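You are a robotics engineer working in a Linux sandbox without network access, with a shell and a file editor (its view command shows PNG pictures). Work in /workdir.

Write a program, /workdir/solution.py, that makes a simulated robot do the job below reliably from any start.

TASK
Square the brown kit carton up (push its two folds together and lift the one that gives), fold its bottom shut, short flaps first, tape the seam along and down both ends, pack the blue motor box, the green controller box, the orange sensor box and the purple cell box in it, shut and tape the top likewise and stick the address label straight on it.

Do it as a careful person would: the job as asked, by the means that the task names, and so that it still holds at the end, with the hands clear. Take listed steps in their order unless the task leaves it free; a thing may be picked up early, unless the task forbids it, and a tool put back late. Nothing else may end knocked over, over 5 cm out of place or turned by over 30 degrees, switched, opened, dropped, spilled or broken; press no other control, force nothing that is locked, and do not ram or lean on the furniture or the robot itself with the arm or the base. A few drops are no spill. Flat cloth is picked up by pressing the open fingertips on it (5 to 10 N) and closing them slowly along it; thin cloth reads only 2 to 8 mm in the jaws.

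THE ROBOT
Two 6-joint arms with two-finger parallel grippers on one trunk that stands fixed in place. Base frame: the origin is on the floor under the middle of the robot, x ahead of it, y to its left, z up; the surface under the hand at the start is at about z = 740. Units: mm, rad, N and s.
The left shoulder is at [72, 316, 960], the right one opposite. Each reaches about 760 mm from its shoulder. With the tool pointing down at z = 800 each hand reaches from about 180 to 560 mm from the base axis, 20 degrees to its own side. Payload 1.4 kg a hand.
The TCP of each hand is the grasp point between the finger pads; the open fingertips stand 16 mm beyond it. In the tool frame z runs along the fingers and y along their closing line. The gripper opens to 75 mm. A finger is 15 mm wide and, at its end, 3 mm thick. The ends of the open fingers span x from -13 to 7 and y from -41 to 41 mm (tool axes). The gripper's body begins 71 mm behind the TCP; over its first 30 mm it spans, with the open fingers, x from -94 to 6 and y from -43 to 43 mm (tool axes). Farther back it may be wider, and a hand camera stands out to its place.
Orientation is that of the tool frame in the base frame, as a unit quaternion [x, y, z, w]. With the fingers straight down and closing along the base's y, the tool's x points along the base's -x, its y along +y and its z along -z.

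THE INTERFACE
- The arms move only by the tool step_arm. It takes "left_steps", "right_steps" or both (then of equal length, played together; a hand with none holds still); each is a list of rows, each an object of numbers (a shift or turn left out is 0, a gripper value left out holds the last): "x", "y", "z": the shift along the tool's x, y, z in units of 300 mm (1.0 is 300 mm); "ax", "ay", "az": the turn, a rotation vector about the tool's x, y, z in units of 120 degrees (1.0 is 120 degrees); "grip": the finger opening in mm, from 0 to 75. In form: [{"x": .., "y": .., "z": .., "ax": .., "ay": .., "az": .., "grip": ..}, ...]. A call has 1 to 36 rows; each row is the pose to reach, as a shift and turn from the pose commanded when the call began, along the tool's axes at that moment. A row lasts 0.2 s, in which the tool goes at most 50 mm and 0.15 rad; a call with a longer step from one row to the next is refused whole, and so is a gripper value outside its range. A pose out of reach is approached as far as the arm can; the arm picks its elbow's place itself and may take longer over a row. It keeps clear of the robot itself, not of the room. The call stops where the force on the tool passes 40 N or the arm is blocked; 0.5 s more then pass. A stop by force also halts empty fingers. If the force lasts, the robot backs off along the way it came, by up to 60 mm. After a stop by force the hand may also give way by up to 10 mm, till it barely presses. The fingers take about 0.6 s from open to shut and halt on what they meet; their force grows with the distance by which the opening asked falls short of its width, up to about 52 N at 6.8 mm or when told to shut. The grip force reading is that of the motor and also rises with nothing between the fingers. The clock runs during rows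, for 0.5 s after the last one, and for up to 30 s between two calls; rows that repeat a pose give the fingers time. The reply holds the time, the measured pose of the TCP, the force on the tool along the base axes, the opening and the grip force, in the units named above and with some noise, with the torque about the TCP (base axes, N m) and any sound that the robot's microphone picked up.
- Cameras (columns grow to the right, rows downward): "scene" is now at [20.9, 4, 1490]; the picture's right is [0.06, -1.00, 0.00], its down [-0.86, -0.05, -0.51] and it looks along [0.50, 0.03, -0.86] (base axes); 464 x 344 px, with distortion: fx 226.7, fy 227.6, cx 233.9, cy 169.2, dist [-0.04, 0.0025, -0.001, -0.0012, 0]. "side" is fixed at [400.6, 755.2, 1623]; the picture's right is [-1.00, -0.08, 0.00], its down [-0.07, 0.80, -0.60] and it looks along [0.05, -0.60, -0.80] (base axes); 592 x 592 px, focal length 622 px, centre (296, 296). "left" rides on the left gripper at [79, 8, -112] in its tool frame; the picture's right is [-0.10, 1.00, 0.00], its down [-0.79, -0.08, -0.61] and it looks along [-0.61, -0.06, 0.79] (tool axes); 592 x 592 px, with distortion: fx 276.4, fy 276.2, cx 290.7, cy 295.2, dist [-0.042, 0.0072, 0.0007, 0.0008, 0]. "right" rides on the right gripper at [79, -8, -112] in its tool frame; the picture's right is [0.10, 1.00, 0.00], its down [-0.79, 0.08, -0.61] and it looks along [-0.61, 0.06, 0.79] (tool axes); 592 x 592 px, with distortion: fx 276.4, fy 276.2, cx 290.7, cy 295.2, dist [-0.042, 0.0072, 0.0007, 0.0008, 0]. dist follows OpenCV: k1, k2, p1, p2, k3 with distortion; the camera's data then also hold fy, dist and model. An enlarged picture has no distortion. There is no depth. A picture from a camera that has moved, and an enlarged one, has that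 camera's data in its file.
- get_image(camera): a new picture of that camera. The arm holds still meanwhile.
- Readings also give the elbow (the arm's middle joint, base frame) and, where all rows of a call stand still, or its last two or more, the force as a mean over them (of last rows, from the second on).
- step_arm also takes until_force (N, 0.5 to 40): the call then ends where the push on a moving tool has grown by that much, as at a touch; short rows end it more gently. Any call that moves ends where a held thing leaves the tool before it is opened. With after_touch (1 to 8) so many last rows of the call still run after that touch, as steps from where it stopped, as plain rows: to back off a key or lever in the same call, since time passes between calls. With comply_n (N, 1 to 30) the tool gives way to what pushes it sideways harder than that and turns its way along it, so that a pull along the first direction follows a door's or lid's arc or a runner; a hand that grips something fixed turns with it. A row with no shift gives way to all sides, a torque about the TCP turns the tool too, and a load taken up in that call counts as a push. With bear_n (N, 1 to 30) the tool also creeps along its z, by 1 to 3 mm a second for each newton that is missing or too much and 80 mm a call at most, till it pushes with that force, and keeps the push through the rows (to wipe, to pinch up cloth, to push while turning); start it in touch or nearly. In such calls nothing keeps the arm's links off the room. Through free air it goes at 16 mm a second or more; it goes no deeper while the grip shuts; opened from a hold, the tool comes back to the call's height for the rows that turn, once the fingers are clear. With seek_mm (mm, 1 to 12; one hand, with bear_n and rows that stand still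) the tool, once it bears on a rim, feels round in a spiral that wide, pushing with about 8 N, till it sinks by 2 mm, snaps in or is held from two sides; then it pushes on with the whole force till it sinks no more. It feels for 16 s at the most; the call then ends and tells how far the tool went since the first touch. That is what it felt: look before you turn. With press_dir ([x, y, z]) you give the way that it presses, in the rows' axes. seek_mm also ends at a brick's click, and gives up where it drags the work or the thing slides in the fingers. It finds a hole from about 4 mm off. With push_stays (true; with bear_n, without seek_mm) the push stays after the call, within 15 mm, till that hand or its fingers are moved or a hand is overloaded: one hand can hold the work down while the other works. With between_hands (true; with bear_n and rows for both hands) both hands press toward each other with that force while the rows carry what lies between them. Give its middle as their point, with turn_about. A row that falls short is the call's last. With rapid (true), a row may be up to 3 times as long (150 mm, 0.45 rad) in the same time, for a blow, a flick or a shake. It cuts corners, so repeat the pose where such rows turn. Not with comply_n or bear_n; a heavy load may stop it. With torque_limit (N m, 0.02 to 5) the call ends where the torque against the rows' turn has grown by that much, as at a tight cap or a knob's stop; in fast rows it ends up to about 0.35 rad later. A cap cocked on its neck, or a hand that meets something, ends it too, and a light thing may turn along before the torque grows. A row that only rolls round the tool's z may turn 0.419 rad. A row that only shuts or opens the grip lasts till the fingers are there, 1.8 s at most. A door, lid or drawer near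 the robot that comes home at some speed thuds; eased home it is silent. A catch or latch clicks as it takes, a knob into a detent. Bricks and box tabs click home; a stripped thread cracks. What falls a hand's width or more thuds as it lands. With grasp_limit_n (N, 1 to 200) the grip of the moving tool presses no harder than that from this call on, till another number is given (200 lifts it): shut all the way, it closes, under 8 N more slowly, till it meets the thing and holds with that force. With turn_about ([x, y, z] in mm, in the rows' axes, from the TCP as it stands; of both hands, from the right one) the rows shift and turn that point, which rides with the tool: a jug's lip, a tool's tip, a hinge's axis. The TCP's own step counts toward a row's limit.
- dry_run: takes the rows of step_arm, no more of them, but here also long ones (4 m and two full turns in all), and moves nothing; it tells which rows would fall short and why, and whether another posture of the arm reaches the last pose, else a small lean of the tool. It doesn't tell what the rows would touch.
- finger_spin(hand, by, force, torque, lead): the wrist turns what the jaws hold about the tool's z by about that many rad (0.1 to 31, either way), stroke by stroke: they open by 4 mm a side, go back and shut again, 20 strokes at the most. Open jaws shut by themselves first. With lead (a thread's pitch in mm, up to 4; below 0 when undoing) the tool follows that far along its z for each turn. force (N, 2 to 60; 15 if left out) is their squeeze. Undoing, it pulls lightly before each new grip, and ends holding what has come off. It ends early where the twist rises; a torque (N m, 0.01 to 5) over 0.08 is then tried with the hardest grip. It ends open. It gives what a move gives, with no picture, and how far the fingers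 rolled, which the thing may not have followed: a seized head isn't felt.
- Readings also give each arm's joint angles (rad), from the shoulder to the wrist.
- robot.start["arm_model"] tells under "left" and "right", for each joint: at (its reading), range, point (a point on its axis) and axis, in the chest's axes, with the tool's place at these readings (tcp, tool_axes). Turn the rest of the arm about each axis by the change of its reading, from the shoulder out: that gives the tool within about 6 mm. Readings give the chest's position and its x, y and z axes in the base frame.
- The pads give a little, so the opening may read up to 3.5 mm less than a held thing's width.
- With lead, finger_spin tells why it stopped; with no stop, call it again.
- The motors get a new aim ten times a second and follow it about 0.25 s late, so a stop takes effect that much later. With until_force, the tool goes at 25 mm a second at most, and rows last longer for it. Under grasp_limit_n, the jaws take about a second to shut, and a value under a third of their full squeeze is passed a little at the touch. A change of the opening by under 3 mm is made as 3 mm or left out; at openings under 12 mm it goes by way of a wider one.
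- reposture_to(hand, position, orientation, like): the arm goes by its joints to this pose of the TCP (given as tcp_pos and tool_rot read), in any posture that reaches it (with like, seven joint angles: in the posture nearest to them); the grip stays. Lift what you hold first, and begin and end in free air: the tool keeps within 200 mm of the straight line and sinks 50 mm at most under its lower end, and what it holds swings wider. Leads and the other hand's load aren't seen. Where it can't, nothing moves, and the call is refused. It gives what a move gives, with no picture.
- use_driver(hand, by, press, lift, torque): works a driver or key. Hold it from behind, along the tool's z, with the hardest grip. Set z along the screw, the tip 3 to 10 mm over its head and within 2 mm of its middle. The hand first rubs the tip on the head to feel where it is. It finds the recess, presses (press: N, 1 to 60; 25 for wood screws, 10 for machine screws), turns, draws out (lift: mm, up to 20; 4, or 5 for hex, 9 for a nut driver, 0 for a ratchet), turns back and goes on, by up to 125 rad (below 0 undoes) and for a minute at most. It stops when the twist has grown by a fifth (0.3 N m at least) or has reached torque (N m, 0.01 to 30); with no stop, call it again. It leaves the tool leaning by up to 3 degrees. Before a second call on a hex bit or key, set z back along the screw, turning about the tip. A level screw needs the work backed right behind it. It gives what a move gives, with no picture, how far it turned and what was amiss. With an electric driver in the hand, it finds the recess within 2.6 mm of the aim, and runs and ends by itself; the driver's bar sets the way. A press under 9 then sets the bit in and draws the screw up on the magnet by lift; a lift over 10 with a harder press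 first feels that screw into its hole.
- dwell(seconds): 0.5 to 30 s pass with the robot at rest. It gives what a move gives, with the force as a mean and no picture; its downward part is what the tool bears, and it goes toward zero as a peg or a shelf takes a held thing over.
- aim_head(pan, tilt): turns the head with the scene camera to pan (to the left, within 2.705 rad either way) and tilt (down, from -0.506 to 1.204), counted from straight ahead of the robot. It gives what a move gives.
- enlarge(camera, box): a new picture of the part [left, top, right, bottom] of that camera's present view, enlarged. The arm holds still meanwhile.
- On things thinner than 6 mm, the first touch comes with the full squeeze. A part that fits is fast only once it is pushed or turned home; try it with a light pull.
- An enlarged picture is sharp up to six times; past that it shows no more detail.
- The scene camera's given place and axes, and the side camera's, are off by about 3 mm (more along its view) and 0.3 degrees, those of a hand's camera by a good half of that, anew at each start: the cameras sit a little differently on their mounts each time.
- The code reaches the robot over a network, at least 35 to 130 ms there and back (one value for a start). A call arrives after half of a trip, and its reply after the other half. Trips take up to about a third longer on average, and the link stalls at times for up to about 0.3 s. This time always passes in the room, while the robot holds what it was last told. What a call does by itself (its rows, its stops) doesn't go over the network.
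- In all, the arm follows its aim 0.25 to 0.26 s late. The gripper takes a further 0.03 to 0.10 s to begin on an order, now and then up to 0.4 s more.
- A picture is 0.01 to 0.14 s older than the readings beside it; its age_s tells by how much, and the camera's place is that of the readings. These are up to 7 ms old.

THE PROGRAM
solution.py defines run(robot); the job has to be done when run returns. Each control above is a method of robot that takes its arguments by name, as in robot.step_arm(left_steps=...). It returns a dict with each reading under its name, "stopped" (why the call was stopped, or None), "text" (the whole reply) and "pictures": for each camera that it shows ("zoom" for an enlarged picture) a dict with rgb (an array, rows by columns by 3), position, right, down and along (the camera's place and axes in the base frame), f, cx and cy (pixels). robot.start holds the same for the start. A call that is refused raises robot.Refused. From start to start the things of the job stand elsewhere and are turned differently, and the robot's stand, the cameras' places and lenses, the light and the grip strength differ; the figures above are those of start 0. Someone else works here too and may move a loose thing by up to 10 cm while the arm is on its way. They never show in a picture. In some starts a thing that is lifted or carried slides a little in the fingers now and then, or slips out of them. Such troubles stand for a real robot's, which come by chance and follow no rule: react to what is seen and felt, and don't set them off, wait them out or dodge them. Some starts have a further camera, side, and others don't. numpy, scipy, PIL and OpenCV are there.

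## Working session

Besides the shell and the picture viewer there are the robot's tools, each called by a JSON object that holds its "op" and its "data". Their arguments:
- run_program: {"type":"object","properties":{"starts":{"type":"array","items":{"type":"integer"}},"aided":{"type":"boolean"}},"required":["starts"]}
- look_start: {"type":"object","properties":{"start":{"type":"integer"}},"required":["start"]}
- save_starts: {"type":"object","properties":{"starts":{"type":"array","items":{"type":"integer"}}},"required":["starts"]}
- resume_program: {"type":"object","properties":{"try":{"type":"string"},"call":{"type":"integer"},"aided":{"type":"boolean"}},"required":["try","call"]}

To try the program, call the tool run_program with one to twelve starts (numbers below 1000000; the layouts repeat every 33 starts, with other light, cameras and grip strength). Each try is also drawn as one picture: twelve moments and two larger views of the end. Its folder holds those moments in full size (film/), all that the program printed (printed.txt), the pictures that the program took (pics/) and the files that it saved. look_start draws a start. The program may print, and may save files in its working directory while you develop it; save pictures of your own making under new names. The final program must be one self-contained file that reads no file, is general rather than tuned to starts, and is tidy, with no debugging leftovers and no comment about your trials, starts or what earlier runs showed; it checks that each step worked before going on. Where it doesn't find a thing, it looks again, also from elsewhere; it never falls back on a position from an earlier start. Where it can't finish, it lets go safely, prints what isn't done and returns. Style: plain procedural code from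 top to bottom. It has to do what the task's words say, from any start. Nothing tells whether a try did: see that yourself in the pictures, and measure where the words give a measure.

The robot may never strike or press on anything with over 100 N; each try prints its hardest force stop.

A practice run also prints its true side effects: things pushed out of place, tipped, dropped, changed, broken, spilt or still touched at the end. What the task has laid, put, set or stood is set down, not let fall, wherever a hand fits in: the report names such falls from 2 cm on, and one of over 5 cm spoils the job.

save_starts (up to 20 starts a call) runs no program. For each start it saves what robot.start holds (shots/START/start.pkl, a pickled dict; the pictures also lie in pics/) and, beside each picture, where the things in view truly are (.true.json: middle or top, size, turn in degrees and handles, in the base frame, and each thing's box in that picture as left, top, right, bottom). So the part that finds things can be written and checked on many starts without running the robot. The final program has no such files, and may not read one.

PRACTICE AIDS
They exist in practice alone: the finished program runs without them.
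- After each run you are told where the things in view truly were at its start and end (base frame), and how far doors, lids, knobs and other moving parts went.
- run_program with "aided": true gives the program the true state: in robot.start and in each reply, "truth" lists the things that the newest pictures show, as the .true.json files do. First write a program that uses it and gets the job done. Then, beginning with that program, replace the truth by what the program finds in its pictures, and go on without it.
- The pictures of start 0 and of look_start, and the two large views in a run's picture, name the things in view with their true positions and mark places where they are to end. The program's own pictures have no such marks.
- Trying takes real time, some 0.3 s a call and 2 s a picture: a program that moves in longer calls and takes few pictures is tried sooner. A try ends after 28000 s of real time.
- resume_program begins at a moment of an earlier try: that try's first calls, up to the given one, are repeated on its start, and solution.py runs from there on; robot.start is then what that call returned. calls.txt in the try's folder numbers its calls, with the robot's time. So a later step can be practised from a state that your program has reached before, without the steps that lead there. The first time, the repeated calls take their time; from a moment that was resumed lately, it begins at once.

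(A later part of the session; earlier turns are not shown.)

{"op": "run_program", "data": {"starts": [198,199,204,207,209,212,215,216,220,225,226,230], "aided": true}}

```text
start 198: the program ran to its end; ended at 824 s after 518 calls; force stops 0; side effects: none; picture: runs/091_start198/film.png
truly, at the start (base frame, mm): brown kit carton middle [423.0, 109.0, 742.0], turned -75.0 degrees; blue motor box middle [461.0, 458.0, 762.0], turned -86.0 degrees; brown kit carton inside top [380.0, 98.0, 818.0], turned -75.0 degrees; green controller box middle [460.0, 358.0, 759.0], turned -93.0 degrees; orange sensor box middle [353.0, 456.0, 760.0], turned -95.0 degrees; purple cell box middle [353.0, 356.0, 759.0], turned -84.0 degrees; address label middle [563.0, -391.0, 815.0], turned -100.0 degrees; brown kit carton front bottom flap middle [337.0, 86.0, 742.0], turned to 0.0 degrees (shut 90.0, open 0.0); brown kit carton back bottom flap middle [375.0, -59.0, 751.0], turned to 0.0 degrees (shut 90.0, open 0.0); order board middle [404.0, 407.0, 744.0], turned -89.0 degrees; brown kit carton left bottom flap middle [332.0, 121.0, 748.0], turned to 0.0 degrees (shut 90.0, open 0.0); brown kit carton back wall middle [461.0, -36.0, 751.0], turned to 178.0 degrees (shut 90.0, open 0.0); brown kit carton left wall middle [414.0, 143.0, 748.0], turned to 2.0 degrees (shut 90.0, open 0.0); brown kit carton left top flap middle [496.0, 164.0, 748.0], turned to 0.0 degrees (shut 90.0, open 0.0); brown kit carton front top flap middle [509.0, 131.0, 742.0], turned to 0.0 degrees (shut 90.0, open 0.0); brown kit carton back top flap middle [547.0, -14.0, 751.0], turned to 0.0 degrees (shut 90.0, open 0.0)
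truly, at the end (base frame, mm): brown kit carton middle [454.0, 66.0, 792.0], turned -22.0 degrees; blue motor box middle [420.0, 49.0, 760.0], turned 69.0 degrees; brown kit carton inside top [424.0, -4.0, 748.0], turned -22.0 degrees; green controller box middle [384.0, -5.0, 758.0], turned 65.0 degrees; orange sensor box middle [491.0, 11.0, 759.0], turned 65.0 degrees; purple cell box middle [470.0, -40.0, 758.0], turned 68.0 degrees; address label middle [563.0, -391.0, 815.0], turned -100.0 degrees; red tape gun middle [342.0, -460.0, 769.0], turned 73.0 degrees; order board middle [404.0, 407.0, 744.0], turned -89.0 degrees
truly, parts that move: brown kit carton front bottom flap turns from 90 (shut) to 0 (open) degrees: 0 at the start, -0.5 to 90.4 on the way, 90 at the end; brown kit carton back bottom flap turns from 90 (shut) to 0 (open) degrees: 0 at the start, -0.1 to 90.4 on the way, 90 at the end; brown kit carton left bottom flap turns from 90 (shut) to 0 (open) degrees: 0 at the start, -0.2 to 153.3 on the way, 89.7 at the end; brown kit carton back wall turns from 90 (shut) to 0 (open) degrees: 178 at the start, 45 to 178 on the way, 92.6 at the end; brown kit carton left wall turns from 90 (shut) to 0 (open) degrees: 2 at the start, 2 to 135 on the way, 87.4 at the end; brown kit carton left top flap turns from 90 (shut) to 0 (open) degrees: 0 at the start, 0 to 154.4 on the way, 93.4 at the end; brown kit carton front top flap turns from 90 (shut) to 0 (open) degrees: 0 at the start, 0 to 90.4 on the way, 90.4 at the end; brown kit carton back top flap turns from 90 (shut) to 0 (open) degrees: 0 at the start, -0.4 to 90.4 on the way, 90.3 at the end

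start 199: the program ran to its end; ended at 291 s after 202 calls; force stops 0; side effects: none; picture: runs/091_start199/film.png
truly, at the start (base frame, mm): brown kit carton middle [475.0, 76.0, 742.0], turned -90.0 degrees; blue motor box middle [459.0, 272.0, 762.0], turned 161.0 degrees; brown kit carton inside top [430.0, 76.0, 818.0], turned -90.0 degrees; green controller box middle [367.0, 312.0, 759.0], turned 154.0 degrees; orange sensor box middle [499.0, 372.0, 760.0], turned 152.0 degrees; purple cell box middle [407.0, 411.0, 759.0], turned 163.0 degrees; address label middle [529.0, -417.0, 815.0], turned -76.0 degrees; brown kit carton back bottom flap middle [385.0, -74.0, 751.0], turned to 0.0 degrees (shut 90.0, open 0.0); brown kit carton front bottom flap middle [386.0, 76.0, 742.0], turned to 0.0 degrees (shut 90.0, open 0.0); brown kit carton left bottom flap middle [390.0, 111.0, 748.0], turned to 0.0 degrees (shut 90.0, open 0.0); brown kit carton back wall middle [474.0, -74.0, 751.0], turned to 178.0 degrees (shut 90.0, open 0.0); brown kit carton left wall middle [475.0, 111.0, 748.0], turned to 2.0 degrees (shut 90.0, open 0.0); brown kit carton back top flap middle [563.0, -74.0, 751.0], turned to 0.0 degrees (shut 90.0, open 0.0); brown kit carton right top flap middle [559.0, -109.0, 744.0], turned to -0.0 degrees (shut 90.0, open 0.0); order board middle [434.0, 344.0, 744.0], turned 158.0 degrees; brown kit carton front top flap middle [563.0, 76.0, 742.0], turned to 0.0 degrees (shut 90.0, open 0.0)
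truly, at the end (base frame, mm): brown kit carton middle [468.0, 143.0, 762.0], turned -110.0 degrees; blue motor box middle [459.0, 272.0, 762.0], turned 161.0 degrees; brown kit carton inside top [421.0, 145.0, 838.0], turned -110.0 degrees; green controller box middle [367.0, 312.0, 759.0], turned 154.0 degrees; orange sensor box middle [499.0, 372.0, 760.0], turned 152.0 degrees; purple cell box middle [407.0, 411.0, 759.0], turned 163.0 degrees; address label middle [529.0, -417.0, 815.0], turned -76.0 degrees; red tape gun middle [328.0, -491.0, 769.0], turned 59.0 degrees; order board middle [434.0, 344.0, 744.0], turned 158.0 degrees; brown kit carton left bottom flap middle [399.0, 204.0, 800.0], turned to 0.1 degrees (shut 90.0, open 0.0); label feeder middle [554.0, -411.0, 777.0], turned -76.0 degrees; brown kit carton front bottom flap middle [384.0, 173.0, 763.0], turned to 0.7 degrees (shut 90.0, open 0.0)
truly, parts that move: brown kit carton back bottom flap turns from 90 (shut) to 0 (open) degrees: 0 at the start, 0 to 0.1 on the way, 0.1 at the end; brown kit carton front bottom flap turns from 90 (shut) to 0 (open) degrees: 0 at the start, 0 to 0.7 on the way, 0.7 at the end; brown kit carton left bottom flap turns from 90 (shut) to 0 (open) degrees: 0 at the start, 0 to 0.1 on the way, 0.1 at the end; brown kit carton back wall turns from 90 (shut) to 0 (open) degrees: 178 at the start, 108 to 178 on the way, 159.2 at the end; brown kit carton left wall turns from 90 (shut) to 0 (open) degrees: 2 at the start, 2 to 72 on the way, 20.8 at the end; brown kit carton back top flap turns from 90 (shut) to 0 (open) degrees: 0 at the start, 0 to 0.1 on the way, 0.1 at the end; brown kit carton right top flap turns from 90 (shut) to 0 (open) degrees: -0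 at the start, -0 to 0.1 on the way, 0.1 at the end; brown kit carton front top flap turns from 90 (shut) to 0 (open) degrees: 0 at the start, 0 to 1.1 on the way, 1.1 at the end

start 204: the program ran to its end; ended at 847 s after 546 calls; force stops 0; side effects: none; picture: runs/091_start204/film.png
truly, at the start (base frame, mm): brown kit carton middle [445.0, 82.0, 742.0], turned -88.0 degrees; blue motor box middle [519.0, 365.0, 762.0], turned -94.0 degrees; brown kit carton inside top [400.0, 81.0, 818.0], turned -88.0 degrees; green controller box middle [503.0, 267.0, 759.0], turned -101.0 degrees; orange sensor box middle [412.0, 379.0, 760.0], turned -103.0 degrees; purple cell box middle [397.0, 280.0, 759.0], turned -92.0 degrees; address label middle [492.0, -395.0, 815.0], turned -111.0 degrees; brown kit carton back bottom flap middle [360.0, -70.0, 751.0], turned to 0.0 degrees (shut 90.0, open 0.0); brown kit carton right bottom flap middle [365.0, -105.0, 744.0], turned to -0.0 degrees (shut 90.0, open 0.0); brown kit carton front bottom flap middle [356.0, 80.0, 742.0], turned to 0.0 degrees (shut 90.0, open 0.0); brown kit carton left bottom flap middle [359.0, 115.0, 748.0], turned to 0.0 degrees (shut 90.0, open 0.0); brown kit carton back wall middle [449.0, -67.0, 751.0], turned to 178.0 degrees (shut 90.0, open 0.0); order board middle [455.0, 323.0, 744.0], turned -97.0 degrees; brown kit carton left wall middle [444.0, 118.0, 748.0], turned to 2.0 degrees (shut 90.0, open 0.0); red tape gun middle [417.0, -239.0, 769.0], turned -3.0 degrees; brown kit carton back top flap middle [538.0, -65.0, 751.0], turned to 0.0 degrees (shut 90.0, open 0.0)
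truly, at the end (base frame, mm): brown kit carton middle [397.0, 100.0, 792.0], turned 21.0 degrees; blue motor box middle [384.0, 61.0, 760.0], turned 106.0 degrees; orange sensor box middle [457.0, 88.0, 759.0], turned 109.0 degrees; purple cell box middle [479.0, 31.0, 758.0], turned 113.0 degrees; address label middle [433.0, -4.0, 845.0], turned -70.0 degrees; order board middle [455.0, 323.0, 744.0], turned -97.0 degrees; label feeder middle [516.0, -405.0, 777.0], turned -111.0 degrees; red tape gun middle [420.0, -237.0, 769.0], turned -1.0 degrees
truly, parts that move: brown kit carton back bottom flap turns from 90 (shut) to 0 (open) degrees: 0 at the start, 0 to 90.5 on the way, 90 at the end; brown kit carton right bottom flap turns from 90 (shut) to 0 (open) degrees: -0 at the start, -0 to 159.3 on the way, 89.7 at the end; brown kit carton front bottom flap turns from 90 (shut) to 0 (open) degrees: 0 at the start, 0 to 90.6 on the way, 90 at the end; brown kit carton left bottom flap turns from 90 (shut) to 0 (open) degrees: 0 at the start, 0 to 157.6 on the way, 89.7 at the end; brown kit carton back wall turns from 90 (shut) to 0 (open) degrees: 178 at the start, 45 to 178 on the way, 92.5 at the end; brown kit carton left wall turns from 90 (shut) to 0 (open) degrees: 2 at the start, 2 to 135 on the way, 87.5 at the end; brown kit carton back top flap turns from 90 (shut) to 0 (open) degrees: 0 at the start, -1 to 90.4 on the way, 90.4 at the end; brown kit carton left top flap turns from 90 (shut) to 0 (open) degrees: 0 at the start, 0 to 155.7 on the way, 94.3 at the end

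start 207: the program ran to its end; ended at 686 s after 426 calls; force stops 0; side effects: none; picture: runs/091_start207/film.png
truly, at the start (base frame, mm): brown kit carton middle [464.0, -26.0, 742.0], turned -92.0 degrees; blue motor box middle [439.0, 160.0, 762.0], turned 100.0 degrees; brown kit carton inside top [419.0, -24.0, 818.0], turned -92.0 degrees; green controller box middle [429.0, 260.0, 759.0], turned 93.0 degrees; orange sensor box middle [546.0, 174.0, 760.0], turned 91.0 degrees; purple cell box middle [535.0, 273.0, 759.0], turned 102.0 degrees; address label middle [476.0, -513.0, 815.0], turned -82.0 degrees; brown kit carton back bottom flap middle [370.0, -173.0, 751.0], turned to 0.0 degrees (shut 90.0, open 0.0); brown kit carton front bottom flap middle [375.0, -23.0, 742.0], turned to 0.0 degrees (shut 90.0, open 0.0); brown kit carton left bottom flap middle [380.0, 12.0, 748.0], turned to 0.0 degrees (shut 90.0, open 0.0); brown kit carton right bottom flap middle [373.0, -208.0, 744.0], turned to -0.0 degrees (shut 90.0, open 0.0); brown kit carton back wall middle [459.0, -176.0, 751.0], turned to 178.0 degrees (shut 90.0, open 0.0); brown kit carton left wall middle [465.0, 9.0, 748.0], turned to 2.0 degrees (shut 90.0, open 0.0); brown kit carton right wall middle [458.0, -211.0, 744.0], turned to 2.0 degrees (shut 90.0, open 0.0); brown kit carton back top flap middle [548.0, -179.0, 751.0], turned to 0.0 degrees (shut 90.0, open 0.0); brown kit carton front top flap middle [553.0, -29.0, 742.0], turned to 0.0 degrees (shut 90.0, open 0.0)
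truly, at the end (base frame, mm): brown kit carton middle [480.0, -35.0, 742.0], turned -90.0 degrees; blue motor box middle [439.0, 160.0, 762.0], turned 101.0 degrees; brown kit carton inside top [436.0, -36.0, 818.0], turned -90.0 degrees; green controller box middle [429.0, 260.0, 759.0], turned 93.0 degrees; orange sensor box middle [546.0, 174.0, 760.0], turned 91.0 degrees; purple cell box middle [535.0, 273.0, 759.0], turned 102.0 degrees; address label middle [476.0, -513.0, 815.0], turned -82.0 degrees; red tape gun middle [332.0, -504.0, 769.0], turned 61.0 degrees; label feeder middle [502.0, -510.0, 777.0], turned -82.0 degrees; brown kit carton right bottom flap middle [395.0, -221.0, 744.0], turned to -0.0 degrees (shut 90.0, open 0.0); brown kit carton back bottom flap middle [392.0, -185.0, 751.0], turned to 0.0 degrees (shut 90.0, open 0.0)
truly, parts that move: brown kit carton back bottom flap turns from 90 (shut) to 0 (open) degrees: 0 at the start, 0 to 0 on the way, 0 at the end; brown kit carton front bottom flap turns from 90 (shut) to 0 (open) degrees: 0 at the start, 0 to 0.1 on the way, 0.1 at the end; brown kit carton left bottom flap turns from 90 (shut) to 0 (open) degrees: 0 at the start, 0 to 0 on the way, 0 at the end; brown kit carton right bottom flap turns from 90 (shut) to 0 (open) degrees: -0 at the start, -0 to -0 on the way, -0 at the end; brown kit carton back wall turns from 90 (shut) to 0 (open) degrees: 178 at the start, 166.2 to 178 on the way, 178 at the end; brown kit carton left wall turns from 90 (shut) to 0 (open) degrees: 2 at the start, 2 to 13.8 on the way, 2 at the end; brown kit carton right wall turns from 90 (shut) to 0 (open) degrees: 2 at the start, 2 to 13.8 on the way, 2 at the end; brown kit carton back top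 flap turns from 90 (shut) to 0 (open) degrees: 0 at the start, 0 to 0 on the way, 0 at the end

start 209: the program ran to its end; ended at 388 s after 256 calls; force stops 0; side effects: kit carton left is still touched; picture: runs/091_start209/film.png
truly, at the start (base frame, mm): brown kit carton middle [468.0, 58.0, 742.0], turned -101.0 degrees; blue motor box middle [394.0, 388.0, 762.0], turned 57.0 degrees; brown kit carton inside top [424.0, 67.0, 818.0], turned -101.0 degrees; green controller box middle [455.0, 467.0, 759.0], turned 50.0 degrees; orange sensor box middle [481.0, 324.0, 760.0], turned 48.0 degrees; purple cell box middle [541.0, 404.0, 759.0], turned 59.0 degrees; address label middle [618.0, -387.0, 815.0], turned -93.0 degrees; brown kit carton back bottom flap middle [351.0, -71.0, 751.0], turned to 0.0 degrees (shut 90.0, open 0.0); brown kit carton right bottom flap middle [348.0, -106.0, 744.0], turned to -0.0 degrees (shut 90.0, open 0.0); brown kit carton back wall middle [438.0, -89.0, 751.0], turned to 178.0 degrees (shut 90.0, open 0.0); brown kit carton front bottom flap middle [381.0, 76.0, 742.0], turned to 0.0 degrees (shut 90.0, open 0.0); brown kit carton right wall middle [431.0, -123.0, 744.0], turned to 2.0 degrees (shut 90.0, open 0.0); brown kit carton left bottom flap middle [391.0, 110.0, 748.0], turned to 0.0 degrees (shut 90.0, open 0.0); brown kit carton left wall middle [475.0, 93.0, 748.0], turned to 2.0 degrees (shut 90.0, open 0.0); brown kit carton back top flap middle [525.0, -106.0, 751.0], turned to 0.0 degrees (shut 90.0, open 0.0); brown kit carton right top flap middle [515.0, -140.0, 744.0], turned to -0.0 degrees (shut 90.0, open 0.0)
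truly, at the end (base frame, mm): brown kit carton middle [261.0, 335.0, 897.0], turned -6.0 degrees; blue motor box middle [394.0, 388.0, 762.0], turned 56.0 degrees; brown kit carton inside top [294.0, 395.0, 840.0], turned -6.0 degrees; green controller box middle [455.0, 467.0, 759.0], turned 50.0 degrees; orange sensor box middle [481.0, 324.0, 760.0], turned 48.0 degrees; purple cell box middle [542.0, 404.0, 759.0], turned 59.0 degrees; address label middle [618.0, -387.0, 815.0], turned -93.0 degrees; brown kit carton front bottom flap middle [274.0, 414.0, 888.0], turned to 51.1 degrees (shut 90.0, open 0.0); brown kit carton left bottom flap middle [228.0, 400.0, 808.0], turned to 95.5 degrees (shut 90.0, open 0.0); brown kit carton back bottom flap middle [314.0, 434.0, 805.0], turned to 50.1 degrees (shut 90.0, open 0.0); brown kit carton right bottom flap middle [360.0, 385.0, 871.0], turned to 96.9 degrees (shut 90.0, open 0.0); brown kit carton left wall middle [194.0, 362.0, 782.0], turned to 90.1 degrees (shut 90.0, open 0.0); brown kit carton right wall middle [395.0, 340.0, 877.0], turned to 90.1 degrees (shut 90.0, open 0.0); brown kit carton front top flap middle [261.0, 249.0, 877.0], turned to 0.1 degrees (shut 90.0, open 0.0); brown kit carton back wall middle [327.0, 367.0, 762.0], turned to 89.9 degrees (shut 90.0, open 0.0); red tape gun middle [387.0, -464.0, 769.0], turned 74.0 degrees
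truly, parts that move: brown kit carton back bottom flap turns from 90 (shut) to 0 (open) degrees: 0 at the start, 0 to 90.5 on the way, 50.1 at the end; brown kit carton right bottom flap turns from 90 (shut) to 0 (open) degrees: -0 at the start, -0 to 161.9 on the way, 96.9 at the end; brown kit carton back wall turns from 90 (shut) to 0 (open) degrees: 178 at the start, 45 to 178 on the way, 89.9 at the end; brown kit carton front bottom flap turns from 90 (shut) to 0 (open) degrees: 0 at the start, -0.1 to 90.5 on the way, 51.1 at the end; brown kit carton right wall turns from 90 (shut) to 0 (open) degrees: 2 at the start, 2 to 135 on the way, 90.1 at the end; brown kit carton left bottom flap turns from 90 (shut) to 0 (open) degrees: 0 at the start, 0 to 159.4 on the way, 95.5 at the end; brown kit carton left wall turns from 90 (shut) to 0 (open) degrees: 2 at the start, 2 to 135 on the way, 90.1 at the end; brown kit carton back top flap turns from 90 (shut) to 0 (open) degrees: 0 at the start, 0 to 1.1 on the way, 0.2 at the end

start 212: the program ran to its end; ended at 770 s after 475 calls; force stops 0; side effects: none; picture: runs/091_start212/film.png
truly, at the start (base frame, mm): brown kit carton middle [416.0, 8.0, 742.0], turned -70.0 degrees; blue motor box middle [510.0, 293.0, 762.0], turned -178.0 degrees; brown kit carton inside top [375.0, -8.0, 818.0], turned -70.0 degrees; green controller box middle [410.0, 298.0, 759.0], turned 175.0 degrees; orange sensor box middle [511.0, 401.0, 760.0], turned 173.0 degrees; purple cell box middle [412.0, 405.0, 759.0], turned -176.0 degrees; address label middle [514.0, -506.0, 815.0], turned -95.0 degrees; brown kit carton front bottom flap middle [333.0, -23.0, 742.0], turned to 0.0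 degrees (shut 90.0, open 0.0); brown kit carton back bottom flap middle [385.0, -164.0, 751.0], turned to 0.0 degrees (shut 90.0, open 0.0); brown kit carton left bottom flap middle [325.0, 11.0, 748.0], turned to 0.0 degrees (shut 90.0, open 0.0); brown kit carton left wall middle [404.0, 41.0, 748.0], turned to 2.0 degrees (shut 90.0, open 0.0); brown kit carton back wall middle [468.0, -133.0, 751.0], turned to 178.0 degrees (shut 90.0, open 0.0); brown kit carton front top flap middle [500.0, 38.0, 742.0], turned to 0.0 degrees (shut 90.0, open 0.0); brown kit carton left top flap middle [484.0, 70.0, 748.0], turned to 0.0 degrees (shut 90.0, open 0.0); brown kit carton back top flap middle [552.0, -102.0, 751.0], turned to 0.0 degrees (shut 90.0, open 0.0); red tape gun middle [459.0, -359.0, 769.0], turned 2.0 degrees
truly, at the end (base frame, mm): brown kit carton middle [377.0, 81.0, 792.0], turned 22.0 degrees; blue motor box middle [363.0, 42.0, 760.0], turned 112.0 degrees; green controller box middle [382.0, -18.0, 758.0], turned 113.0 degrees; orange sensor box middle [439.0, 68.0, 759.0], turned -70.0 degrees; purple cell box middle [464.0, 13.0, 758.0], turned 111.0 degrees; address label middle [419.0, -24.0, 845.0], turned -69.0 degrees; red tape gun middle [462.0, -367.0, 769.0], turned 0.0 degrees; order board middle [461.0, 352.0, 744.0], turned 179.0 degrees; label feeder middle [539.0, -509.0, 777.0], turned -95.0 degrees
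truly, parts that move: brown kit carton front bottom flap turns from 90 (shut) to 0 (open) degrees: 0 at the start, -0.6 to 90.5 on the way, 90 at the end; brown kit carton back bottom flap turns from 90 (shut) to 0 (open) degrees: 0 at the start, 0 to 90.5 on the way, 90 at the end; brown kit carton left bottom flap turns from 90 (shut) to 0 (open) degrees: 0 at the start, 0 to 158 on the way, 89.7 at the end; brown kit carton left wall turns from 90 (shut) to 0 (open) degrees: 2 at the start, 2 to 135 on the way, 87.4 at the end; brown kit carton back wall turns from 90 (shut) to 0 (open) degrees: 178 at the start, 45 to 178 on the way, 92.6 at the end; brown kit carton front top flap turns from 90 (shut) to 0 (open) degrees: 0 at the start, 0 to 90.5 on the way, 90.4 at the end; brown kit carton left top flap turns from 90 (shut) to 0 (open) degrees: 0 at the start, 0 to 157.7 on the way, 95.3 at the end; brown kit carton back top flap turns from 90 (shut) to 0 (open) degrees: 0 at the start, -0.5 to 90.4 on the way, 90.3 at the end

start 215: the program ran to its end; ended at 768 s after 498 calls; force stops 0; side effects: none; picture: runs/091_start215/film.png
truly, at the start (base frame, mm): brown kit carton middle [366.0, 82.0, 742.0], turned -86.0 degrees; blue motor box middle [480.0, 340.0, 762.0], turned -139.0 degrees; brown kit carton inside top [321.0, 79.0, 818.0], turned -86.0 degrees; green controller box middle [400.0, 281.0, 759.0], turned -146.0 degrees; orange sensor box middle [413.0, 425.0, 760.0], turned -148.0 degrees; purple cell box middle [334.0, 365.0, 759.0], turned -137.0 degrees; address label middle [443.0, -389.0, 815.0], turned -102.0 degrees; order board middle [405.0, 355.0, 744.0], turned -142.0 degrees; label feeder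 middle [468.0, -395.0, 777.0], turned -102.0 degrees; red tape gun middle [419.0, -237.0, 769.0], turned -2.0 degrees; brown kit carton left wall middle [363.0, 118.0, 748.0], turned to 2.0 degrees (shut 90.0, open 0.0); brown kit carton left bottom flap middle [279.0, 112.0, 748.0], turned to 0.0 degrees (shut 90.0, open 0.0); brown kit carton left top flap middle [448.0, 123.0, 748.0], turned to 0.0 degrees (shut 90.0, open 0.0); brown kit carton front bottom flap middle [277.0, 76.0, 742.0], turned to 0.0 degrees (shut 90.0, open 0.0); brown kit carton right bottom flap middle [294.0, -108.0, 744.0], turned to -0.0 degrees (shut 90.0, open 0.0); brown kit carton front top flap middle [454.0, 89.0, 742.0], turned to 0.0 degrees (shut 90.0, open 0.0)
truly, at the end (base frame, mm): brown kit carton middle [395.0, 91.0, 792.0], turned 20.0 degrees; blue motor box middle [379.0, 54.0, 760.0], turned 110.0 degrees; green controller box middle [390.0, -12.0, 758.0], turned 109.0 degrees; orange sensor box middle [457.0, 72.0, 759.0], turned 109.0 degrees; purple cell box middle [478.0, 20.0, 758.0], turned 109.0 degrees; address label middle [434.0, -11.0, 845.0], turned -72.0 degrees; order board middle [405.0, 357.0, 744.0], turned -142.0 degrees; label feeder middle [468.0, -395.0, 777.0], turned -102.0 degrees; red tape gun middle [429.0, -238.0, 769.0], turned 1.0 degrees
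truly, parts that move: brown kit carton left wall turns from 90 (shut) to 0 (open) degrees: 2 at the start, 2 to 135 on the way, 87.4 at the end; brown kit carton left bottom flap turns from 90 (shut) to 0 (open) degrees: 0 at the start, 0 to 156.9 on the way, 89.7 at the end; brown kit carton left top flap turns from 90 (shut) to 0 (open) degrees: 0 at the start, 0 to 155.7 on the way, 94.3 at the end; brown kit carton front bottom flap turns from 90 (shut) to 0 (open) degrees: 0 at the start, -1.2 to 90.5 on the way, 90 at the end; brown kit carton right bottom flap turns from 90 (shut) to 0 (open) degrees: -0 at the start, -0 to 162.3 on the way, 89.7 at the end; brown kit carton front top flap turns from 90 (shut) to 0 (open) degrees: 0 at the start, 0 to 90.4 on the way, 90.2 at the end; brown kit carton right wall turns from 90 (shut) to 0 (open) degrees: 2 at the start, 2 to 135 on the way, 87.4 at the end; brown kit carton back wall turns from 90 (shut) to 0 (open) degrees: 178 at the start, 45 to 178 on the way, 92.6 at the end

start 216: the program ran to its end; ended at 722 s after 462 calls; force stops 0; side effects: none; picture: runs/091_start216/film.png
truly, at the start (base frame, mm): brown kit carton middle [487.0, -46.0, 742.0], turned -69.0 degrees; blue motor box middle [427.0, 300.0, 762.0], turned 34.0 degrees; brown kit carton inside top [445.0, -62.0, 818.0], turned -69.0 degrees; green controller box middle [515.0, 349.0, 759.0], turned 27.0 degrees; orange sensor box middle [483.0, 208.0, 760.0], turned 25.0 degrees; purple cell box middle [570.0, 257.0, 759.0], turned 36.0 degrees; address label middle [522.0, -543.0, 815.0], turned -102.0 degrees; brown kit carton front bottom flap middle [403.0, -78.0, 742.0], turned to 0.0 degrees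 (shut 90.0, open 0.0); brown kit carton left bottom flap middle [395.0, -43.0, 748.0], turned to 0.0 degrees (shut 90.0, open 0.0); brown kit carton back bottom flap middle [456.0, -218.0, 751.0], turned to 0.0 degrees (shut 90.0, open 0.0); brown kit carton left wall middle [474.0, -13.0, 748.0], turned to 2.0 degrees (shut 90.0, open 0.0); brown kit carton back wall middle [539.0, -187.0, 751.0], turned to 178.0 degrees (shut 90.0, open 0.0); brown kit carton left top flap middle [554.0, 16.0, 748.0], turned to 0.0 degrees (shut 90.0, open 0.0); brown kit carton front top flap middle [570.0, -15.0, 742.0], turned to 0.0 degrees (shut 90.0, open 0.0); brown kit carton back top flap middle [623.0, -155.0, 751.0], turned to 0.0 degrees (shut 90.0, open 0.0); red tape gun middle [510.0, -393.0, 769.0], turned -1.0 degrees
truly, at the end (base frame, mm): brown kit carton middle [420.0, 66.0, 792.0], turned 23.0 degrees; blue motor box middle [408.0, 28.0, 760.0], turned -72.0 degrees; green controller box middle [422.0, -34.0, 758.0], turned -70.0 degrees; orange sensor box middle [485.0, 61.0, 759.0], turned -73.0 degrees; purple cell box middle [509.0, 4.0, 758.0], turned -65.0 degrees; address label middle [465.0, -39.0, 845.0], turned -68.0 degrees; label feeder middle [548.0, -548.0, 777.0], turned -101.0 degrees; red tape gun middle [512.0, -396.0, 769.0], turned -1.0 degrees; order board middle [500.0, 276.0, 744.0], turned 31.0 degrees
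truly, parts that move: brown kit carton front bottom flap turns from 90 (shut) to 0 (open) degrees: 0 at the start, 0 to 90.6 on the way, 90 at the end; brown kit carton left bottom flap turns from 90 (shut) to 0 (open) degrees: 0 at the start, 0 to 159.9 on the way, 89.7 at the end; brown kit carton back bottom flap turns from 90 (shut) to 0 (open) degrees: 0 at the start, 0 to 90.4 on the way, 90 at the end; brown kit carton left wall turns from 90 (shut) to 0 (open) degrees: 2 at the start, 2 to 135 on the way, 87.4 at the end; brown kit carton back wall turns from 90 (shut) to 0 (open) degrees: 178 at the start, 45 to 178 on the way, 92.6 at the end; brown kit carton left top flap turns from 90 (shut) to 0 (open) degrees: 0 at the start, 0 to 155.8 on the way, 94.3 at the end; brown kit carton front top flap turns from 90 (shut) to 0 (open) degrees: 0 at the start, 0 to 90.4 on the way, 90.2 at the end; brown kit carton back top flap turns from 90 (shut) to 0 (open) degrees: 0 at the start, -0.8 to 90.4 on the way, 90.3 at the end

start 220: the program ran to its end; ended at 776 s after 504 calls; force stops 0; side effects: none; picture: runs/091_start220/film.png
truly, at the start (base frame, mm): brown kit carton middle [489.0, 158.0, 742.0], turned -87.0 degrees; blue motor box middle [462.0, 490.0, 762.0], turned -17.0 degrees; brown kit carton inside top [444.0, 156.0, 818.0], turned -87.0 degrees; green controller box middle [555.0, 453.0, 759.0], turned -24.0 degrees; orange sensor box middle [425.0, 389.0, 760.0], turned -26.0 degrees; purple cell box middle [519.0, 353.0, 759.0], turned -15.0 degrees; address label middle [581.0, -411.0, 815.0], turned -81.0 degrees; brown kit carton back bottom flap middle [409.0, 3.0, 751.0], turned to 0.0 degrees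 (shut 90.0, open 0.0); brown kit carton front bottom flap middle [400.0, 153.0, 742.0], turned to 0.0 degrees (shut 90.0, open 0.0); brown kit carton back wall middle [498.0, 9.0, 751.0], turned to 178.0 degrees (shut 90.0, open 0.0); brown kit carton left bottom flap middle [402.0, 188.0, 748.0], turned to 0.0 degrees (shut 90.0, open 0.0); brown kit carton left wall middle [487.0, 193.0, 748.0], turned to 2.0 degrees (shut 90.0, open 0.0); brown kit carton back top flap middle [587.0, 14.0, 751.0], turned to 0.0 degrees (shut 90.0, open 0.0); red tape gun middle [528.0, -198.0, 769.0], turned 10.0 degrees; order board middle [489.0, 419.0, 744.0], turned -20.0 degrees; brown kit carton front top flap middle [578.0, 163.0, 742.0], turned to 0.0 degrees (shut 90.0, open 0.0)
truly, at the end (base frame, mm): brown kit carton middle [390.0, 92.0, 792.0], turned 24.0 degrees; blue motor box middle [380.0, 55.0, 760.0], turned 110.0 degrees; brown kit carton inside top [421.0, 22.0, 748.0], turned 24.0 degrees; green controller box middle [394.0, -6.0, 758.0], turned 111.0 degrees; orange sensor box middle [451.0, 84.0, 759.0], turned 107.0 degrees; purple cell box middle [475.0, 26.0, 758.0], turned -67.0 degrees; address label middle [439.0, -12.0, 845.0], turned -67.0 degrees; order board middle [489.0, 419.0, 744.0], turned -20.0 degrees
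truly, parts that move: brown kit carton back bottom flap turns from 90 (shut) to 0 (open) degrees: 0 at the start, 0 to 90.5 on the way, 90 at the end; brown kit carton front bottom flap turns from 90 (shut) to 0 (open) degrees: 0 at the start, 0 to 90.6 on the way, 90 at the end; brown kit carton back wall turns from 90 (shut) to 0 (open) degrees: 178 at the start, 45 to 178 on the way, 92.6 at the end; brown kit carton left bottom flap turns from 90 (shut) to 0 (open) degrees: 0 at the start, 0 to 161.2 on the way, 89.7 at the end; brown kit carton left wall turns from 90 (shut) to 0 (open) degrees: 2 at the start, 2 to 135 on the way, 87.4 at the end; brown kit carton back top flap turns from 90 (shut) to 0 (open) degrees: 0 at the start, -0.7 to 90.4 on the way, 90.4 at the end; brown kit carton front top flap turns from 90 (shut) to 0 (open) degrees: 0 at the start, -0.6 to 90.4 on the way, 90.3 at the end; brown kit carton left top flap turns from 90 (shut) to 0 (open) degrees: 0 at the start, 0 to 155.8 on the way, 94.3 at the end

start 225: the program ran to its end; ended at 780 s after 511 calls; force stops 0; side effects: none; picture: runs/091_start225/film.png
truly, at the start (base frame, mm): brown kit carton middle [317.0, 89.0, 742.0], turned -95.0 degrees; blue motor box middle [249.0, 300.0, 762.0], turned 85.0 degrees; brown kit carton inside top [273.0, 93.0, 818.0], turned -95.0 degrees; green controller box middle [266.0, 398.0, 759.0], turned 78.0 degrees; orange sensor box middle [356.0, 284.0, 760.0], turned 76.0 degrees; purple cell box middle [372.0, 383.0, 759.0], turned 87.0 degrees; address label middle [358.0, -395.0, 815.0], turned -103.0 degrees; brown kit carton back wall middle [306.0, -60.0, 751.0], turned to 178.0 degrees (shut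 90.0, open 0.0); brown kit carton back bottom flap middle [217.0, -53.0, 751.0], turned to 0.0 degrees (shut 90.0, open 0.0); brown kit carton front bottom flap middle [229.0, 96.0, 742.0], turned to 0.0 degrees (shut 90.0, open 0.0); brown kit carton back top flap middle [394.0, -67.0, 751.0], turned to 0.0 degrees (shut 90.0, open 0.0); brown kit carton left wall middle [320.0, 124.0, 748.0], turned to 2.0 degrees (shut 90.0, open 0.0); brown kit carton left bottom flap middle [236.0, 131.0, 748.0], turned to 0.0 degrees (shut 90.0, open 0.0); brown kit carton front top flap middle [406.0, 82.0, 742.0], turned to 0.0 degrees (shut 90.0, open 0.0); brown kit carton left top flap middle [405.0, 118.0, 748.0], turned to 0.0 degrees (shut 90.0, open 0.0); order board middle [314.0, 341.0, 744.0], turned 82.0 degrees
truly, at the end (base frame, mm): brown kit carton middle [411.0, 102.0, 792.0], turned 25.0 degrees; blue motor box middle [390.0, 55.0, 761.0], turned -63.0 degrees; green controller box middle [414.0, 3.0, 758.0], turned -69.0 degrees; orange sensor box middle [471.0, 90.0, 759.0], turned -67.0 degrees; purple cell box middle [498.0, 40.0, 758.0], turned -65.0 degrees; address label middle [466.0, -2.0, 845.0], turned -67.0 degrees; label feeder middle [383.0, -401.0, 777.0], turned -103.0 degrees; order board middle [313.0, 342.0, 744.0], turned 82.0 degrees; red tape gun middle [392.0, -247.0, 769.0], turned 0.0 degrees
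truly, parts that move: brown kit carton back wall turns from 90 (shut) to 0 (open) degrees: 178 at the start, 45 to 178 on the way, 92.6 at the end; brown kit carton back bottom flap turns from 90 (shut) to 0 (open) degrees: 0 at the start, 0 to 90.4 on the way, 90 at the end; brown kit carton front bottom flap turns from 90 (shut) to 0 (open) degrees: 0 at the start, 0 to 90.4 on the way, 90 at the end; brown kit carton back top flap turns from 90 (shut) to 0 (open) degrees: 0 at the start, -0.5 to 90.4 on the way, 90.3 at the end; brown kit carton left wall turns from 90 (shut) to 0 (open) degrees: 2 at the start, 2 to 135 on the way, 87.4 at the end; brown kit carton left bottom flap turns from 90 (shut) to 0 (open) degrees: 0 at the start, 0 to 153.8 on the way, 89.7 at the end; brown kit carton front top flap turns from 90 (shut) to 0 (open) degrees: 0 at the start, 0 to 90.4 on the way, 90.3 at the end; brown kit carton left top flap turns from 90 (shut) to 0 (open) degrees: 0 at the start, 0 to 146.2 on the way, 90 at the end

start 226: the program ran to its end; ended at 793 s after 515 calls; force stops 0; side effects: none; picture: runs/091_start226/film.png
truly, at the start (base frame, mm): brown kit carton middle [467.0, -42.0, 742.0], turned -108.0 degrees; blue motor box middle [411.0, 397.0, 762.0], turned -24.0 degrees; brown kit carton inside top [424.0, -29.0, 818.0], turned -108.0 degrees; green controller box middle [499.0, 349.0, 759.0], turned -31.0 degrees; orange sensor box middle [363.0, 301.0, 760.0], turned -33.0 degrees; purple cell box middle [451.0, 254.0, 759.0], turned -22.0 degrees; address label middle [531.0, -556.0, 815.0], turned -94.0 degrees; order board middle [430.0, 323.0, 744.0], turned -27.0 degrees; brown kit carton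 back bottom flap middle [337.0, -158.0, 751.0], turned to 0.0 degrees (shut 90.0, open 0.0); brown kit carton front bottom flap middle [382.0, -15.0, 742.0], turned to 0.0 degrees (shut 90.0, open 0.0); brown kit carton left bottom flap middle [396.0, 17.0, 748.0], turned to 0.0 degrees (shut 90.0, open 0.0); brown kit carton back wall middle [421.0, -185.0, 751.0], turned to 178.0 degrees (shut 90.0, open 0.0); brown kit carton left wall middle [477.0, -9.0, 748.0], turned to 2.0 degrees (shut 90.0, open 0.0); brown kit carton back top flap middle [506.0, -212.0, 751.0], turned to 0.0 degrees (shut 90.0, open 0.0); brown kit carton front top flap middle [551.0, -69.0, 742.0], turned to 0.0 degrees (shut 90.0, open 0.0); brown kit carton left top flap middle [558.0, -34.0, 748.0], turned to 0.0 degrees (shut 90.0, open 0.0)
truly, at the end (base frame, mm): brown kit carton middle [383.0, 87.0, 792.0], turned 22.0 degrees; blue motor box middle [370.0, 50.0, 760.0], turned 109.0 degrees; green controller box middle [382.0, -14.0, 758.0], turned 110.0 degrees; orange sensor box middle [447.0, 77.0, 759.0], turned -72.0 degrees; purple cell box middle [469.0, 23.0, 758.0], turned -69.0 degrees; address label middle [427.0, -18.0, 845.0], turned -69.0 degrees; order board middle [430.0, 323.0, 744.0], turned -27.0 degrees; red tape gun middle [477.0, -415.0, 769.0], turned -1.0 degrees; label feeder middle [557.0, -558.0, 777.0], turned -94.0 degrees
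truly, parts that move: brown kit carton back bottom flap turns from 90 (shut) to 0 (open) degrees: 0 at the start, 0 to 90.4 on the way, 90 at the end; brown kit carton front bottom flap turns from 90 (shut) to 0 (open) degrees: 0 at the start, -0.3 to 90.5 on the way, 90 at the end; brown kit carton left bottom flap turns from 90 (shut) to 0 (open) degrees: 0 at the start, 0 to 155.7 on the way, 89.7 at the end; brown kit carton back wall turns from 90 (shut) to 0 (open) degrees: 178 at the start, 45 to 178 on the way, 92.6 at the end; brown kit carton left wall turns from 90 (shut) to 0 (open) degrees: 2 at the start, 2 to 135 on the way, 87.4 at the end; brown kit carton back top flap turns from 90 (shut) to 0 (open) degrees: 0 at the start, -0.2 to 90.4 on the way, 90.3 at the end; brown kit carton front top flap turns from 90 (shut) to 0 (open) degrees: 0 at the start, -0.1 to 90.4 on the way, 89.9 at the end; brown kit carton left top flap turns from 90 (shut) to 0 (open) degrees: 0 at the start, 0 to 155.7 on the way, 94.2 at the end

start 230: the program ran to its end; ended at 860 s after 555 calls; force stops 0; side effects: none; picture: runs/091_start230/film.png
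truly, at the start (base frame, mm): brown kit carton middle [369.0, 97.0, 742.0], turned -94.0 degrees; blue motor box middle [259.0, 347.0, 762.0], turned 85.0 degrees; brown kit carton inside top [325.0, 100.0, 819.0], turned -94.0 degrees; green controller box middle [277.0, 445.0, 759.0], turned 78.0 degrees; orange sensor box middle [366.0, 331.0, 760.0], turned 76.0 degrees; purple cell box middle [383.0, 430.0, 759.0], turned 87.0 degrees; address label middle [364.0, -448.0, 815.0], turned -97.0 degrees; brown kit carton back bottom flap middle [270.0, -47.0, 751.0], turned to 0.0 degrees (shut 90.0, open 0.0); order board middle [324.0, 388.0, 744.0], turned 82.0 degrees; brown kit carton back wall middle [359.0, -53.0, 751.0], turned to 178.0 degrees (shut 90.0, open 0.0); brown kit carton front bottom flap middle [281.0, 103.0, 742.0], turned to -0.0 degrees (shut 90.0, open 0.0); brown kit carton left bottom flap middle [287.0, 138.0, 748.0], turned to 0.0 degrees (shut 90.0, open 0.0); brown kit carton left wall middle [372.0, 132.0, 748.0], turned to 2.0 degrees (shut 90.0, open 0.0); brown kit carton back top flap middle [448.0, -59.0, 751.0], turned to 0.0 degrees (shut 90.0, open 0.0); brown kit carton front top flap middle [458.0, 91.0, 742.0], turned to -0.0 degrees (shut 90.0, open 0.0); red tape gun middle [362.0, -226.0, 769.0], turned -7.0 degrees
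truly, at the end (base frame, mm): brown kit carton middle [364.0, 119.0, 792.0], turned 21.0 degrees; blue motor box middle [341.0, 73.0, 761.0], turned -67.0 degrees; green controller box middle [375.0, 9.0, 758.0], turned -60.0 degrees; orange sensor box middle [430.0, 106.0, 759.0], turned -72.0 degrees; purple cell box middle [449.0, 53.0, 758.0], turned -68.0 degrees; address label middle [404.0, 23.0, 845.0], turned -69.0 degrees; label feeder middle [389.0, -451.0, 777.0], turned -96.0 degrees; order board middle [324.0, 388.0, 744.0], turned 82.0 degrees; red tape gun middle [364.0, -223.0, 769.0], turned -5.0 degrees
truly, parts that move: brown kit carton back bottom flap turns from 90 (shut) to 0 (open) degrees: 0 at the start, 0 to 90.4 on the way, 90 at the end; brown kit carton back wall turns from 90 (shut) to 0 (open) degrees: 178 at the start, 45 to 178 on the way, 92.6 at the end; brown kit carton front bottom flap turns from 90 (shut) to 0 (open) degrees: -0 at the start, -0 to 90.5 on the way, 90 at the end; brown kit carton left bottom flap turns from 90 (shut) to 0 (open) degrees: 0 at the start, 0 to 157.7 on the way, 89.7 at the end; brown kit carton left wall turns from 90 (shut) to 0 (open) degrees: 2 at the start, 2 to 135 on the way, 87.4 at the end; brown kit carton back top flap turns from 90 (shut) to 0 (open) degrees: 0 at the start, -0.6 to 90.4 on the way, 90.3 at the end; brown kit carton front top flap turns from 90 (shut) to 0 (open) degrees: -0 at the start, -0.4 to 90.3 on the way, 90.2 at the end; brown kit carton left top flap turns from 90 (shut) to 0 (open) degrees: 0 at the start, 0 to 146.2 on the way, 90.1 at the end
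```

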